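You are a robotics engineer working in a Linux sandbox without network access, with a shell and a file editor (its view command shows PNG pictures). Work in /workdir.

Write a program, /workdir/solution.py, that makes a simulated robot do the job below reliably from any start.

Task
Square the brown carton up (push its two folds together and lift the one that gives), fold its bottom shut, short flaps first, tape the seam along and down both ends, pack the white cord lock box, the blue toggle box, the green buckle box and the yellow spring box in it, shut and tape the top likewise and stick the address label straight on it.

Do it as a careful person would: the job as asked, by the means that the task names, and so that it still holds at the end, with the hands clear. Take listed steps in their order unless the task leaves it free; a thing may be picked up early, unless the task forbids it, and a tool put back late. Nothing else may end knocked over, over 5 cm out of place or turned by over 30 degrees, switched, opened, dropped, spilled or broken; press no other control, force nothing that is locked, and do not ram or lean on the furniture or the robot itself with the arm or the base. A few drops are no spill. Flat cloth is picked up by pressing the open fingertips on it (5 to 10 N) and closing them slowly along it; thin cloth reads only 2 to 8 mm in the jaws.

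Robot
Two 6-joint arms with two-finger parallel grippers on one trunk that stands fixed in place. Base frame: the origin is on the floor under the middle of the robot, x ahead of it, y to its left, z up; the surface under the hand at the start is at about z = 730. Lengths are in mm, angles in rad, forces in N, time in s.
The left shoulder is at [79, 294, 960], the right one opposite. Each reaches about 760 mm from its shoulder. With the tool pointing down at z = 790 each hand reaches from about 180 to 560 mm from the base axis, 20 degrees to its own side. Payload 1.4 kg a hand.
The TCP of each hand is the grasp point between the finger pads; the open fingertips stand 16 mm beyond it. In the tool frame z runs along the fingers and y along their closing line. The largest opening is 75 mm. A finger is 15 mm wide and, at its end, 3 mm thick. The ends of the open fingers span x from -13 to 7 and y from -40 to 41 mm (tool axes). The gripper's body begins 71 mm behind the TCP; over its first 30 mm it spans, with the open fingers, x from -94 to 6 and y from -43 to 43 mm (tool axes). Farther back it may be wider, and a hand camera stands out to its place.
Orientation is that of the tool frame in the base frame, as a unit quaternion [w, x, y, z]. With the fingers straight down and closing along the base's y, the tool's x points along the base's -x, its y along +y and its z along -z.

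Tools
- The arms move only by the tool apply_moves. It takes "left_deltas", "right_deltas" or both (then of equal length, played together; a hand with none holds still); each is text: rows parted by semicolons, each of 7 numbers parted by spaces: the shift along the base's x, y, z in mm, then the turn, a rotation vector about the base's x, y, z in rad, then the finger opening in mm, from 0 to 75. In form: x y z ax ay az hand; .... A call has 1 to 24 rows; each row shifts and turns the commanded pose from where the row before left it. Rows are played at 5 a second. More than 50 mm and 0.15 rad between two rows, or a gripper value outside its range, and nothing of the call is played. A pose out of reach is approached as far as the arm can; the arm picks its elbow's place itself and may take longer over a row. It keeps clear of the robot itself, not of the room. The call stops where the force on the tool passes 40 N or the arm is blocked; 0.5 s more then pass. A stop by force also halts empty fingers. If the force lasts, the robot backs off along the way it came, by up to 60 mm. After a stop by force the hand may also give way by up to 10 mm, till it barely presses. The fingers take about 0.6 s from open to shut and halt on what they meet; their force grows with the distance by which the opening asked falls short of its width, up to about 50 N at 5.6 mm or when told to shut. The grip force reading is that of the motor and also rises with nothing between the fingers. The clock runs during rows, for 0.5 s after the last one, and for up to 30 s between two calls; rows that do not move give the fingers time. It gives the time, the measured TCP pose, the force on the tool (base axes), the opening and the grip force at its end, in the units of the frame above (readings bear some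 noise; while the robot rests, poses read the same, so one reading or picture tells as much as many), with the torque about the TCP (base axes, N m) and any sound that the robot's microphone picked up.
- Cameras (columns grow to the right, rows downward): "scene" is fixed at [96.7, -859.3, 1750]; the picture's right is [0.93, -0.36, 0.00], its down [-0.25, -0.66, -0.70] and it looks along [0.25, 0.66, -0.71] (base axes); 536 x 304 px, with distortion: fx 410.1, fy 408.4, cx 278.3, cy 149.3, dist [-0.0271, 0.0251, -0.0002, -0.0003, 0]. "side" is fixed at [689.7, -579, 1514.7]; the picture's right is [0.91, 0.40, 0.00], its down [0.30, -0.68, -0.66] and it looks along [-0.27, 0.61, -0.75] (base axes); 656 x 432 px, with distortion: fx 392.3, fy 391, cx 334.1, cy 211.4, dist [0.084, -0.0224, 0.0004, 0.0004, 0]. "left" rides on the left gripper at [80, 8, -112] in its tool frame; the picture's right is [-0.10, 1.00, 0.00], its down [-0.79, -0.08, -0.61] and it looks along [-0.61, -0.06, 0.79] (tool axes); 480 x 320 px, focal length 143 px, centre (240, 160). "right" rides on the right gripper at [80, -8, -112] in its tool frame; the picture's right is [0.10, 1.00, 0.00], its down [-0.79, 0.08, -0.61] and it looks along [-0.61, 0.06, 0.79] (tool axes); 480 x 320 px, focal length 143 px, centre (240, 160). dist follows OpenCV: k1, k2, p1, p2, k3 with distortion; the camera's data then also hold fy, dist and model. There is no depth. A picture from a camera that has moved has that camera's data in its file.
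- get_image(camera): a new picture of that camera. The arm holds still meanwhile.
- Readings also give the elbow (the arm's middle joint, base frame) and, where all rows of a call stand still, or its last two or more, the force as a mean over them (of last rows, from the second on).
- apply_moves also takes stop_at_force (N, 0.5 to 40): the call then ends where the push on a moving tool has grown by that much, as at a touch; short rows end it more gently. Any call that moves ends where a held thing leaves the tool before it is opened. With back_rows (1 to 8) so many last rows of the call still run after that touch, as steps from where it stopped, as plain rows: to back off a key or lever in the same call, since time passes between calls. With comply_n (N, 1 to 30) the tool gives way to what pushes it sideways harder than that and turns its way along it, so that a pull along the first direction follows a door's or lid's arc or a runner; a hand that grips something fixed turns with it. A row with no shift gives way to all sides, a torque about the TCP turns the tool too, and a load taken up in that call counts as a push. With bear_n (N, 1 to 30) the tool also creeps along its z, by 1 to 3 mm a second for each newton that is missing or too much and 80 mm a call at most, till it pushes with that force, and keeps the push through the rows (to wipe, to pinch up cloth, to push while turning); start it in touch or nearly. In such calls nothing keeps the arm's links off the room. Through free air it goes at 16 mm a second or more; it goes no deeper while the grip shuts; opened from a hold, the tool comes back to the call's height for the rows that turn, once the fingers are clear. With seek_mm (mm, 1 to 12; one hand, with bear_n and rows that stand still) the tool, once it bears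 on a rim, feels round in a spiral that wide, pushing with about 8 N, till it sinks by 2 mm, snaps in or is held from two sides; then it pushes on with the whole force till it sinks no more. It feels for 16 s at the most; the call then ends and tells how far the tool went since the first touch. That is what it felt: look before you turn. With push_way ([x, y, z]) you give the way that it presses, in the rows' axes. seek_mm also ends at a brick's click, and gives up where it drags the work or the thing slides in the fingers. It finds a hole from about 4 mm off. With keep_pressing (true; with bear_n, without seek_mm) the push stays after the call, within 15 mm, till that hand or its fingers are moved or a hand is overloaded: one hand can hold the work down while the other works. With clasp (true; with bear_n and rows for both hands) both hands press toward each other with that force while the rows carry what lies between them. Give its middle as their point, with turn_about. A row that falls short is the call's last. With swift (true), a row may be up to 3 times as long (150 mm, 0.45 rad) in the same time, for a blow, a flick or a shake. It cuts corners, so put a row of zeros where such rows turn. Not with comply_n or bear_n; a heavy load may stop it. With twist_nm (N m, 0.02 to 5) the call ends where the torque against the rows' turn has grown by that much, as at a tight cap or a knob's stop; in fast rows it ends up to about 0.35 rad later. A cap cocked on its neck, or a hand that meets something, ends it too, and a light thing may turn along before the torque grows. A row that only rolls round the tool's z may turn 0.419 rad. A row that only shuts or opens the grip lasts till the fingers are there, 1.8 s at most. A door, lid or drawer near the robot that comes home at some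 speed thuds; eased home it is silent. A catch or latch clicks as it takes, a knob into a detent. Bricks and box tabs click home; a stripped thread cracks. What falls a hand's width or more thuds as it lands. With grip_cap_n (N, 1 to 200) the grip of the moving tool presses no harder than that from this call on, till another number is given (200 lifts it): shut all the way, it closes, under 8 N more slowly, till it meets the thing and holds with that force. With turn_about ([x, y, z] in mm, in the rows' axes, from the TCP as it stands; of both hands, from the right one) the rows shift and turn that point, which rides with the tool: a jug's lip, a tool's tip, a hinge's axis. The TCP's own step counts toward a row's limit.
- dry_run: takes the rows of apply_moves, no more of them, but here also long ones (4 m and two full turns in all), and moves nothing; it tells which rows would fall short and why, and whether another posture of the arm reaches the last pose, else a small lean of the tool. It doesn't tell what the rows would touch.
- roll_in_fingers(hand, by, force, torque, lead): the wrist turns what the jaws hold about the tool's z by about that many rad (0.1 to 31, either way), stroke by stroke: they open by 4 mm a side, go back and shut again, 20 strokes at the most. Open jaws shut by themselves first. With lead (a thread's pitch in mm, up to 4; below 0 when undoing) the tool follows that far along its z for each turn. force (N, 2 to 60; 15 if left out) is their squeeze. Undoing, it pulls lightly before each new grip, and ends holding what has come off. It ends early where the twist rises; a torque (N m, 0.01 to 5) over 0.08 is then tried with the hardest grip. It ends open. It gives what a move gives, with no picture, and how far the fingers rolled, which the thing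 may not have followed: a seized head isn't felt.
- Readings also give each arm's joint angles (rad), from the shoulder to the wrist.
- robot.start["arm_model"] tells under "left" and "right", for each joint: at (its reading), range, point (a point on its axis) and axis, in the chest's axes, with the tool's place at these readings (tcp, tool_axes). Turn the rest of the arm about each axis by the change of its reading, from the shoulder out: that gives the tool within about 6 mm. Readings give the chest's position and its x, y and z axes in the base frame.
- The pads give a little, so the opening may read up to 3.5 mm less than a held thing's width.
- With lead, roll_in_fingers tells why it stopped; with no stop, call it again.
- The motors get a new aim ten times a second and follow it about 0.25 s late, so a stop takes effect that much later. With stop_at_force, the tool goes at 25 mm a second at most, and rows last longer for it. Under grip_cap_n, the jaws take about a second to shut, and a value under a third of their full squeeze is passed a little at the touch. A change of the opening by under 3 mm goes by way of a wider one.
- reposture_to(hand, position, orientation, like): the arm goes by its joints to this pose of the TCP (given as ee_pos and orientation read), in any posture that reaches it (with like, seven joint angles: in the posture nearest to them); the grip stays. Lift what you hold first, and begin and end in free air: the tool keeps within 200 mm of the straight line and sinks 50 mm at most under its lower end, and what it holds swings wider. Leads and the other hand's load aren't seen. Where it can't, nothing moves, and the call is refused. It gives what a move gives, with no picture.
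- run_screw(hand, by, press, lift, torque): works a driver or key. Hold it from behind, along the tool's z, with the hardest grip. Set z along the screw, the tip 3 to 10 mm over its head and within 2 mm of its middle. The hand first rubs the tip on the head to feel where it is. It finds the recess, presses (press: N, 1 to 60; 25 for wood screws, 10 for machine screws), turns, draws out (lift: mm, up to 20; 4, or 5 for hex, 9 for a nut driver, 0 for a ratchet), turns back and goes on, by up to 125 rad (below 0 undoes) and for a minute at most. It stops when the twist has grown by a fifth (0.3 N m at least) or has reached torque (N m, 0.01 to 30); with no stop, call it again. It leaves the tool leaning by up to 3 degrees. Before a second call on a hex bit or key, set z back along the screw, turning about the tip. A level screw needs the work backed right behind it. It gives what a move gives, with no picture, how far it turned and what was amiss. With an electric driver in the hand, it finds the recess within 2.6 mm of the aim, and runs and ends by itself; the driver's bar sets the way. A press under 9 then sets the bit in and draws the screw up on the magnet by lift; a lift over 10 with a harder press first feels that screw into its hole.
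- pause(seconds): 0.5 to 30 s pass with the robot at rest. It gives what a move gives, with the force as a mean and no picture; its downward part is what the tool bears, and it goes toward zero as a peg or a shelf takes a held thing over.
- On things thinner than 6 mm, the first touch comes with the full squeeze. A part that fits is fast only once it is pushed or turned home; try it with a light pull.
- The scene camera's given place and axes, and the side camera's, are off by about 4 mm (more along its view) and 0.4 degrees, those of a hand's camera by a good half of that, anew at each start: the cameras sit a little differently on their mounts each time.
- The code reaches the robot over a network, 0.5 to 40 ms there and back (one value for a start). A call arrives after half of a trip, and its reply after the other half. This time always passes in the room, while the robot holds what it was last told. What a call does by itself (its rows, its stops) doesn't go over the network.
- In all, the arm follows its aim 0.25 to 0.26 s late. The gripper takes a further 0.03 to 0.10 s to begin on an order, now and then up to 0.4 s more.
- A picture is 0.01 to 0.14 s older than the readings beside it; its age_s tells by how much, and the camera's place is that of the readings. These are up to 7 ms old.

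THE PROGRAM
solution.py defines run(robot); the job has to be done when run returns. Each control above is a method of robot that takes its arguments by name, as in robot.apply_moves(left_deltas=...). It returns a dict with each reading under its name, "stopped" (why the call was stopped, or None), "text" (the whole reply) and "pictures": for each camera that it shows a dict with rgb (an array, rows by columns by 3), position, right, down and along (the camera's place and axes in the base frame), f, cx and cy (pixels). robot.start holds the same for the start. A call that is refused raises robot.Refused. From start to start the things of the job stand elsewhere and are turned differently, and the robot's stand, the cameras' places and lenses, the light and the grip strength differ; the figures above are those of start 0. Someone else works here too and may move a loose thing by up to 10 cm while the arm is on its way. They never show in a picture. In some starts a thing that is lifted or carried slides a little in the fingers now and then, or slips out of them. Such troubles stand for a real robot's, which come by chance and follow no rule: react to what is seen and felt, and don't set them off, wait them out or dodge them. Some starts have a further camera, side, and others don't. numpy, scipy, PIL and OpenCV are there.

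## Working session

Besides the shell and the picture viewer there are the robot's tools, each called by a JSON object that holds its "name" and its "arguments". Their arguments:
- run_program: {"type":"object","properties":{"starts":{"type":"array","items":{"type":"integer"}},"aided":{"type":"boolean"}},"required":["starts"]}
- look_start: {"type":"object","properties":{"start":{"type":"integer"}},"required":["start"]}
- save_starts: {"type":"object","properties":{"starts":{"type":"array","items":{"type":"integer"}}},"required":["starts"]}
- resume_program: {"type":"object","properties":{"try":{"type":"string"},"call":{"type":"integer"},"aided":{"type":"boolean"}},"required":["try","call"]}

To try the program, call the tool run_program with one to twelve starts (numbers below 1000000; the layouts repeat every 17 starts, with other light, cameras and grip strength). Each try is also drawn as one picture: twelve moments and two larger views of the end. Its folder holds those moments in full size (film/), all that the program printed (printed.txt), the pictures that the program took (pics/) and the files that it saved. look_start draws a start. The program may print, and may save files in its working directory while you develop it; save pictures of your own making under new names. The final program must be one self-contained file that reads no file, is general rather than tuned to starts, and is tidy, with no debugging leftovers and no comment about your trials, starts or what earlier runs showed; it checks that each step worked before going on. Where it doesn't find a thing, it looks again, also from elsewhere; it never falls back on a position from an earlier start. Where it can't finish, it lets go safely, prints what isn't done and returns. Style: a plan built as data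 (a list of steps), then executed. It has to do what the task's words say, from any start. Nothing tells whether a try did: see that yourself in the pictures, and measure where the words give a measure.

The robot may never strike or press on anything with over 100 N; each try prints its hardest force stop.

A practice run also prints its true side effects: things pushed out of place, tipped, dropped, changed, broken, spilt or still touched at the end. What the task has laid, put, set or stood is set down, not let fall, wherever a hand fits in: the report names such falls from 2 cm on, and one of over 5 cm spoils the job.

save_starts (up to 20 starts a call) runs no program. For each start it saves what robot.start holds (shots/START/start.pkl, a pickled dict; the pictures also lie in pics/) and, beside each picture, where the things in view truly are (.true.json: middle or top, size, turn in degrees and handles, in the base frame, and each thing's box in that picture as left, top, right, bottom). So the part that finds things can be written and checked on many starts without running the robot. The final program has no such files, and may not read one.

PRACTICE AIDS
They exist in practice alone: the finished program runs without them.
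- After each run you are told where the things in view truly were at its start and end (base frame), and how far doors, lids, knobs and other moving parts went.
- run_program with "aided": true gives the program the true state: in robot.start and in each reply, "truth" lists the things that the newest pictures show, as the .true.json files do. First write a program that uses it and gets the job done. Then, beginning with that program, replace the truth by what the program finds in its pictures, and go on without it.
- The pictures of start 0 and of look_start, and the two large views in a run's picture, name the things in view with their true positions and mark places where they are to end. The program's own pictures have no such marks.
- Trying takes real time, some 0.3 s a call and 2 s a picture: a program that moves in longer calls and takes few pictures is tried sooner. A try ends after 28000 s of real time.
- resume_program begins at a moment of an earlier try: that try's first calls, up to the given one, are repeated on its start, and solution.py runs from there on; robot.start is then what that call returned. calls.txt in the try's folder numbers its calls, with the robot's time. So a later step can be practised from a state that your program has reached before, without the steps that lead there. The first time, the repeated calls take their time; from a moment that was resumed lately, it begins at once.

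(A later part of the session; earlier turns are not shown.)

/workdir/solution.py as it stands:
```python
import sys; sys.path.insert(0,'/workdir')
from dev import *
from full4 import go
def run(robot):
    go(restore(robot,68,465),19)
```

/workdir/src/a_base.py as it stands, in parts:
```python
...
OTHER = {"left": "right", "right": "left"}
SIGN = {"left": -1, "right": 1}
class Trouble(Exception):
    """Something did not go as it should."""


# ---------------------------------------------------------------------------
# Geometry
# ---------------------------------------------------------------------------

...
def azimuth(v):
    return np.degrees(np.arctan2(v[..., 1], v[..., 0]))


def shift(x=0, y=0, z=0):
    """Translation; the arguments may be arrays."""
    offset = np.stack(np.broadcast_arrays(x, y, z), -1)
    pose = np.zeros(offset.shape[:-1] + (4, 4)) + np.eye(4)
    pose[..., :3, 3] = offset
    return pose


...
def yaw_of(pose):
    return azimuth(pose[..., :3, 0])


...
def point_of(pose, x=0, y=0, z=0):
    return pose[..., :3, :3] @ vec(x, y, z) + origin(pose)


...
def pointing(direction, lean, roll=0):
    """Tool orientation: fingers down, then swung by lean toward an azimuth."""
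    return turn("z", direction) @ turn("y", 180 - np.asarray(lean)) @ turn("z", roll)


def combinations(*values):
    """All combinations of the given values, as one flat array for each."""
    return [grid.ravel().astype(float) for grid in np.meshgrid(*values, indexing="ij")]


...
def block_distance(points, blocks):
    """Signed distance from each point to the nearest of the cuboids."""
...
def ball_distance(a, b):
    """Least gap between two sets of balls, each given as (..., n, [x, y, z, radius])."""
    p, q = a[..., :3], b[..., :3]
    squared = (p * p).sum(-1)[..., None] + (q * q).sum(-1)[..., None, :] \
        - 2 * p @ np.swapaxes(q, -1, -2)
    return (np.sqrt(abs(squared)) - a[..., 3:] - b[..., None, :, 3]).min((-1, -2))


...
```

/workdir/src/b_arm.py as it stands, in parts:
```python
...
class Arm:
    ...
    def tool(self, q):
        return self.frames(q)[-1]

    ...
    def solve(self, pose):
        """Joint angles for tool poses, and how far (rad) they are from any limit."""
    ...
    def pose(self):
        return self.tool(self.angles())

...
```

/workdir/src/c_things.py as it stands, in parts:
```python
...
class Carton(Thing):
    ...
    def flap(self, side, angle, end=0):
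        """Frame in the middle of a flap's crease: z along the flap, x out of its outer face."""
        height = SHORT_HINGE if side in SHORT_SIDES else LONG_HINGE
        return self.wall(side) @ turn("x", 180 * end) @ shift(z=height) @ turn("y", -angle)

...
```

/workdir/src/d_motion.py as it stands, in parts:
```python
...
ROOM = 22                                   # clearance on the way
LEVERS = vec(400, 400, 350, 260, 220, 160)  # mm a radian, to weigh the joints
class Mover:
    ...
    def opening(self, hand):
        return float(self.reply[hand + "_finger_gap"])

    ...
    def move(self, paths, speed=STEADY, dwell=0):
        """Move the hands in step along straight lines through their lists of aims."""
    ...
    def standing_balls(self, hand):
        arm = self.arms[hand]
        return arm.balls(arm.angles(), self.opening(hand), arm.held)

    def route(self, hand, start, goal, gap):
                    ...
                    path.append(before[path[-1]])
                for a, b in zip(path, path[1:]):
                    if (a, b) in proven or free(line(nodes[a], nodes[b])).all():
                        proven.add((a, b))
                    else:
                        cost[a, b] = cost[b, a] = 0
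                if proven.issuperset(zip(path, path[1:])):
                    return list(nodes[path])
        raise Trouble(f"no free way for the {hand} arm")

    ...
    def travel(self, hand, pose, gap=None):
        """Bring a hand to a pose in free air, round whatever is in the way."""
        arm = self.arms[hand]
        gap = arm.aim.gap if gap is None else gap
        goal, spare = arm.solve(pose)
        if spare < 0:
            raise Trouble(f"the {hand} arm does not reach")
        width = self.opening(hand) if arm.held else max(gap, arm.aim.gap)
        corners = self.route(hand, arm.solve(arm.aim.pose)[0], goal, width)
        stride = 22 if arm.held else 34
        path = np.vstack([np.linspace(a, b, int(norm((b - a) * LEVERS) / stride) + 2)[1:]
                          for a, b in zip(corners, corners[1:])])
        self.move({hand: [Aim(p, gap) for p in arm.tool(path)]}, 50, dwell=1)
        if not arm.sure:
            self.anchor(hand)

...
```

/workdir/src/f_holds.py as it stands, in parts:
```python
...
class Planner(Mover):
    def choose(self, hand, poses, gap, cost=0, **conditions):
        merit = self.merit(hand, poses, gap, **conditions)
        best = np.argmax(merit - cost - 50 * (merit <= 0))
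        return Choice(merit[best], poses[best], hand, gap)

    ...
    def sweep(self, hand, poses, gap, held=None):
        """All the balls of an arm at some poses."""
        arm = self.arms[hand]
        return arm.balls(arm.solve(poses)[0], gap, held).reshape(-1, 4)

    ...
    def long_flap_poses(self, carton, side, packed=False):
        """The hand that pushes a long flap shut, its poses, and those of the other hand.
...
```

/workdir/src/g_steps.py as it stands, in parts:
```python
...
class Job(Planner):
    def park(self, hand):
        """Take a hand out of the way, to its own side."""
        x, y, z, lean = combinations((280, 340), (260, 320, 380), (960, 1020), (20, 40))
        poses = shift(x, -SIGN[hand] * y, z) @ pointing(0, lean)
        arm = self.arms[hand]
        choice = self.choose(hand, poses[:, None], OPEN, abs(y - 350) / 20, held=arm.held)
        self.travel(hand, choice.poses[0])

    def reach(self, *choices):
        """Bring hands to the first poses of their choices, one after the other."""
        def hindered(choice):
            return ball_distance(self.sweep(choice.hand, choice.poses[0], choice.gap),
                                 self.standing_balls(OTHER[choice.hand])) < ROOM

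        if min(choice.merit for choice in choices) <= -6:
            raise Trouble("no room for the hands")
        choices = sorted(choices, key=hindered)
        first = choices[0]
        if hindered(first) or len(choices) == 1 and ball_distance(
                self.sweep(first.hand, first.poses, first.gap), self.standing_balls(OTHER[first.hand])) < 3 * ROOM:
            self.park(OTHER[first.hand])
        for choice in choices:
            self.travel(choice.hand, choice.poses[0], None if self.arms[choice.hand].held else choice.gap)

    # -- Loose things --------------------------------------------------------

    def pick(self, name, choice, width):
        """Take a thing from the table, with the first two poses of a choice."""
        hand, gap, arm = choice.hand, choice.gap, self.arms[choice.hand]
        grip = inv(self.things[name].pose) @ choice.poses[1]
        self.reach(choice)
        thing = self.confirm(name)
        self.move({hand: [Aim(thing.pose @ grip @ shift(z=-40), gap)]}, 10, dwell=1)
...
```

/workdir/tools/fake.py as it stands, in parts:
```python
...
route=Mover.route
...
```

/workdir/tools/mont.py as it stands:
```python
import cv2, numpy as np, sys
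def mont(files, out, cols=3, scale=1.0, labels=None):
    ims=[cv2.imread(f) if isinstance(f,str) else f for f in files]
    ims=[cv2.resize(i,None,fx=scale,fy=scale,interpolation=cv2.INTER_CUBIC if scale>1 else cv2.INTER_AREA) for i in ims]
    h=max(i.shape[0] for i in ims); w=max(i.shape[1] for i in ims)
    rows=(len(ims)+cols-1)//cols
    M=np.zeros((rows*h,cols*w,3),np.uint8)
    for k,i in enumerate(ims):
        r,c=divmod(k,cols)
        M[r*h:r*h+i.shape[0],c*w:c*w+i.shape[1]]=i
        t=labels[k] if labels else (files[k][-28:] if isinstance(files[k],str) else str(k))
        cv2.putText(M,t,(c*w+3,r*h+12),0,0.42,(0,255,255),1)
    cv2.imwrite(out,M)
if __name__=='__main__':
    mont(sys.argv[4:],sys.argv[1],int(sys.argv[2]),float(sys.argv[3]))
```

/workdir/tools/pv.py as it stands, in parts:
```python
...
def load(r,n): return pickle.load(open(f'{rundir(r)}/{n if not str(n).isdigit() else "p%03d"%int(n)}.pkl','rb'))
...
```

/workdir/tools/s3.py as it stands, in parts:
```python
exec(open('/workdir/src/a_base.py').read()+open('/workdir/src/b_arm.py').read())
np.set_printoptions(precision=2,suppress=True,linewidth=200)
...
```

```bash
cd /workdir; python - <<'EOF'
p='src/a_base.py'; s=open(p).read()
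s=s.replace('''    """Something did not go as it should."""
''','''    """Something did not go as it should."""


class NoWay(Trouble):
    """An arm cannot get to a pose."""
''')
open(p,'w').write(s)
p='src/d_motion.py'; s=open(p).read()
s=s.replace('raise Trouble(f"no free way','raise NoWay(f"no free way').replace('raise Trouble(f"the {hand} arm does not reach")','raise NoWay(f"the {hand} arm does not reach")')
old=s[s.index("        width = self.opening(hand) if arm.held else max"):s.index("        if not arm.sure:")]
new='''        narrow = min(gap, arm.aim.gap)
        corners = self.route(hand, arm.solve(arm.aim.pose)[0], goal, self.opening(hand) if arm.held else narrow)
        stride = 22 if arm.held else 34
        path = [corners[0]] * 2 * (narrow < arm.aim.gap)
        for a, b in zip(corners, corners[1:]):
            path += list(np.linspace(a, b, int(norm((b - a) * LEVERS) / stride) + 2)[1:])
        self.move({hand: [Aim(p, narrow) for p in arm.tool(np.array(path))] + [Aim(pose, gap)]}, 50,
                  dwell=2 * (narrow < gap))
'''
s=s.replace(old,new)
open(p,'w').write(s)
p='src/g_steps.py'; s=open(p).read()
old=s[s.index("    def park"):s.index("    # -- Loose things")]
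new='''    def park(self, hand):
        """Take a hand out of the way, to its own side."""
        x, y, z, lean = combinations((230, 280, 340), (260, 320, 380), (980, 1040, 1120), (20, 40))
        poses = shift(x, -SIGN[hand] * y, z) @ pointing(0, lean)
        choice = self.choose(hand, poses[:, None], OPEN, abs(y - 350) / 20 + abs(x - 280) / 50 + z / 100,
                             held=self.arms[hand].held, beside=self.standing_balls(OTHER[hand]))
        if choice.merit > 0:
            self.travel(hand, choice.poses[0])

    def reach(self, *choices):
        """Bring hands to the first poses of their choices, one after the other."""
        def hindered(choice):
            poses, room = (choice.poses, 3 * ROOM) if len(choices) == 1 else (choice.poses[0], ROOM)
            return ball_distance(self.sweep(choice.hand, poses, choice.gap, self.arms[choice.hand].held),
                                 self.standing_balls(OTHER[choice.hand])) < room

        if min(choice.merit for choice in choices) <= -6:
            raise Trouble("no room for the hands")
        order = sorted(choices, key=hindered)
        for attempt in range(3):
            try:
                if attempt or hindered(order[0]):
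                    self.park(OTHER[order[0].hand])
                for choice in order:
                    self.travel(choice.hand, choice.poses[0], None if self.arms[choice.hand].held else choice.gap)
                return
            except NoWay:
                order.reverse()
        raise NoWay("no free way for the hands")

'''
s=s.replace(old,new)
open(p,'w').write(s)
EOF
python tools/fake.py 2>&1 | tail -3; python tools/fake.py 71 473 19 2>&1 | tail -3; sed -i 's/68,465/71,465/' solution.py
```

```text
   gun [ 360. -480.  759.] 75 t=770
   gun [ 476. -457.  759.] 0 t=789
== step 27 call 297 22s
   gun [ 360. -476.  759.] 75 t=229
   gun [ 476. -457.  759.] 0 t=249
== step 27 call 562 7s
```

{"name": "resume_program", "arguments": {"try": "068_start4", "call": 465, "aided": true}}

```text
start 4: the program crashed; ended at 836 s after 22 calls; force stops 0; side effects: pk carton right top is still touched; pk carton front top is still touched; picture: runs/072_start4/film.png
truly, at the start (base frame, mm): white cord lock box middle [525.0, 378.0, 748.0], turned 149.0 degrees; brown carton inside top [408.0, 23.0, 808.0], turned -90.0 degrees; blue toggle box middle [325.0, 371.0, 748.0], turned -108.0 degrees; green buckle box middle [616.0, 167.0, 748.0], turned -173.0 degrees; yellow spring box middle [493.0, 209.0, 748.0], turned 143.0 degrees; address label middle [643.0, -357.0, 805.0], turned -90.0 degrees; brown carton back bottom flap middle [364.0, -127.0, 741.0], turned to 0.0 degrees (shut 90.0, open 0.0); brown carton left bottom flap middle [368.0, 58.0, 738.0], turned to 0.0 degrees (shut 90.0, open 0.0); brown carton front bottom flap middle [364.0, 23.0, 732.0], turned to 0.0 degrees (shut 90.0, open 0.0); brown carton right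 bottom flap middle [368.0, -162.0, 734.0], turned to -0.0 degrees (shut 90.0, open 0.0); brown carton left wall middle [448.0, 58.0, 738.0], turned to 2.0 degrees (shut 90.0, open 0.0); brown carton back wall middle [448.0, -127.0, 741.0], turned to 178.0 degrees (shut 90.0, open 0.0); brown carton right wall middle [448.0, -162.0, 734.0], turned to 2.0 degrees (shut 90.0, open 0.0); brown carton left top flap middle [528.0, 58.0, 738.0], turned to 0.0 degrees (shut 90.0, open 0.0); brown carton front top flap middle [532.0, 23.0, 732.0], turned to 0.0 degrees (shut 90.0, open 0.0); brown carton back top flap middle [532.0, -127.0, 741.0], turned to 0.0 degrees (shut 90.0, open 0.0)
truly, at the end (base frame, mm): brown carton middle [484.0, 98.0, 777.0], turned -87.0 degrees; white cord lock box middle [408.0, 39.0, 755.0], turned -175.0 degrees; green buckle box middle [431.0, 28.0, 790.0], turned -174.0 degrees; yellow spring box middle [413.0, 94.0, 788.0], turned -176.0 degrees; address label middle [643.0, -357.0, 805.0], turned -90.0 degrees; brown carton front top flap middle [457.0, 97.0, 850.0], turned to 45.1 degrees (shut 90.0, open 0.0); brown carton right top flap middle [409.0, 17.0, 814.0], turned to 97.4 degrees (shut 90.0, open 0.0); brown carton right wall middle [413.0, -20.0, 777.0], turned to 87.4 degrees (shut 90.0, open 0.0); brown carton back top flap middle [331.0, 84.0, 861.0], turned to 0.1 degrees (shut 90.0, open 0.0); brown carton right bottom flap middle [409.0, 18.0, 735.0], turned to 89.7 degrees (shut 90.0, open 0.0); brown carton left top flap middle [405.0, 166.0, 812.0], turned to 100.2 degrees (shut 90.0, open 0.0); brown carton back wall middle [331.0, 84.0, 777.0], turned to 92.6 degrees (shut 90.0, open 0.0); brown carton back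 bottom flap middle [369.0, 86.0, 732.0], turned to 90.1 degrees (shut 90.0, open 0.0); brown carton front bottom flap middle [446.0, 97.0, 732.0], turned to 90.1 degrees (shut 90.0, open 0.0); brown carton left bottom flap middle [405.0, 165.0, 735.0], turned to 89.8 degrees (shut 90.0, open 0.0); carton leaflet middle [827.0, 48.0, 863.0], turned -90.0 degrees
truly, parts that move: brown carton back bottom flap turns from 90 (shut) to 0 (open) degrees: 0 at the start, 0 to 90.2 on the way, 90.1 at the end; brown carton left bottom flap turns from 90 (shut) to 0 (open) degrees: 0 at the start, 0 to 89.9 on the way, 89.8 at the end; brown carton front bottom flap turns from 90 (shut) to 0 (open) degrees: 0 at the start, 0 to 90.2 on the way, 90.1 at the end; brown carton right bottom flap turns from 90 (shut) to 0 (open) degrees: -0 at the start, -0 to 89.9 on the way, 89.7 at the end; brown carton left wall turns from 90 (shut) to 0 (open) degrees: 2 at the start, 2 to 87.4 on the way, 87.4 at the end; brown carton back wall turns from 90 (shut) to 0 (open) degrees: 178 at the start, 92.6 to 178 on the way, 92.6 at the end; brown carton right wall turns from 90 (shut) to 0 (open) degrees: 2 at the start, 2 to 87.4 on the way, 87.4 at the end; brown carton left top flap turns from 90 (shut) to 0 (open) degrees: 0 at the start, 0 to 100.2 on the way, 100.2 at the end
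== step 19 call 465 0s
#473  c [413.  92. 777.] yaw 91 skew -3 [100.   0.  57.  -1.]
#487 failed L[35. -1. 14.][ 5.  1. 11.] R[ 4.  3. -6.][ 0.  2. 13.] c [407.  91. 777.] yaw 93 skew -3 [100.   0.  97.  45.]
Traceback (most recent call last):
  File "solution.py", line 5, in run
    go(restore(robot,71,465),19)
    ~~^^^^^^^^^^^^^^^^^^^^^^^^^^
  File "/workdir/tools/full4.py", line 30, in go
    if first<=k<=last: save(m); print('== step',k,'call',m.robot.n,'%.0fs'%(time.time()-t0)); f()
                                                                                              ~^^
  File "/workdir/tools/full4.py", line 23, in <lambda>
    lambda:m.fold_short_flaps(True),lambda:m.fold_long_flap(FAR,True),lambda:m.fold_long_flap(NEAR,False),
                                           ~~~~~~~~~~~~~~~~^^^^^^^^^^
  File "/workdir/src/g_steps.py", line 294, in fold_long_flap
    raise Trouble("the long flap does not fold")
core.Trouble: the long flap does not fold
```

```bash
cd /workdir; python tools/pv.py 72 1 640 150 410,70,860 487; cat > tools/s10.py <<'EOF'
import sys; sys.path[:0]=['/workdir','/workdir/tools']
from dev import *
def desc(P,c):
    L=inv(c.pose)@P; z=L[:3,2]; d=azimuth(z); lean=np.degrees(np.arccos(-z[2])); r=yaw_of(inv(pointing(d,lean))@L)
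    return 'dir %.0f lean %.0f roll %.0f tip %s'%(d,lean,r,point_of(L,-3,0,16))
m=pickle.load(open('runs/072_start4/s473.pk','rb')); c=m.things['carton']
h,p,b=m.long_flap_poses(c,FAR,True); print(h,p.merit,desc(p.poses[1],c),b.merit,desc(b.poses[1],c))
B=m.sweep('right',b.poses[1],0)
for a in range(0,91,10):
    d=block_distance(B[:,:3],[(c.flap(3,a)@shift(z=38),vec(1.75,108,38))])-B[:,3]; print(a,d.min().round(),d.argmin(),len(d),end='; ')
EOF
python tools/s10.py
```

```text
left 26.277653702426843 dir -151 lean 15 roll 60 tip [  7.6 -96.2  99.5] 9.222138722987815 dir 0 lean 40 roll 135 tip [-62.  26.  44.]
0 35.0 16 57; 10 31.0 16 57; 20 20.0 18 57; 30 12.0 18 57; 40 8.0 34 57; 50 1.0 34 57; 60 -1.0 40 57; 70 -3.0 40 57; 80 -3.0 44 57; 90 6.0 43 57; 
```

View /workdir/v/m.png

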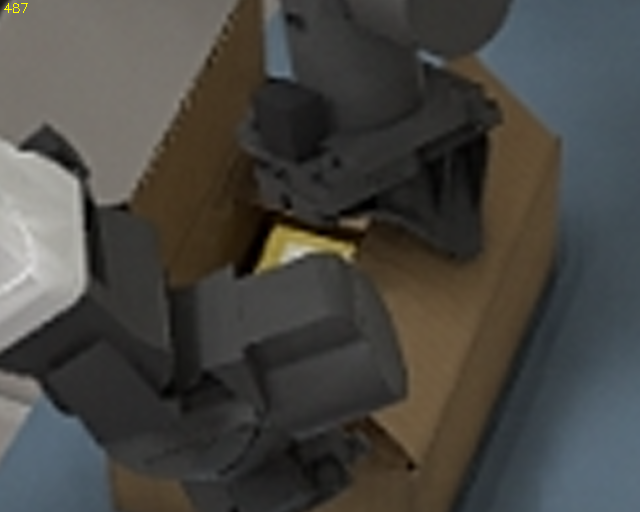

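```bash
cd /workdir && wc -l src/*.py dev.py tools/*.py
```

```text
   172 src/a_base.py
   157 src/b_arm.py
   147 src/c_things.py
   240 src/d_motion.py
   373 src/f_holds.py
   395 src/g_steps.py
    98 dev.py
    49 tools/ba.py
    29 tools/ba2.py
    23 tools/ba3.py
    32 tools/ba4.py
    34 tools/ba5.py
    17 tools/ba6.py
    25 tools/ba7.py
    17 tools/cal4.py
    98 tools/dev.py
    30 tools/fake.py
    31 tools/full4.py
    26 tools/lay.py
    15 tools/mont.py
    18 tools/pv.py
    22 tools/ray.py
    10 tools/s10.py
     9 tools/s11.py
    16 tools/s2.py
    21 tools/s3.py
    24 tools/s4.py
    24 tools/s5.py
    15 tools/s6.py
     3 tools/s7.py
    16 tools/s8.py
    13 tools/s9.py
    17 tools/srch.py
    11 tools/t1.py
  2227 total
```

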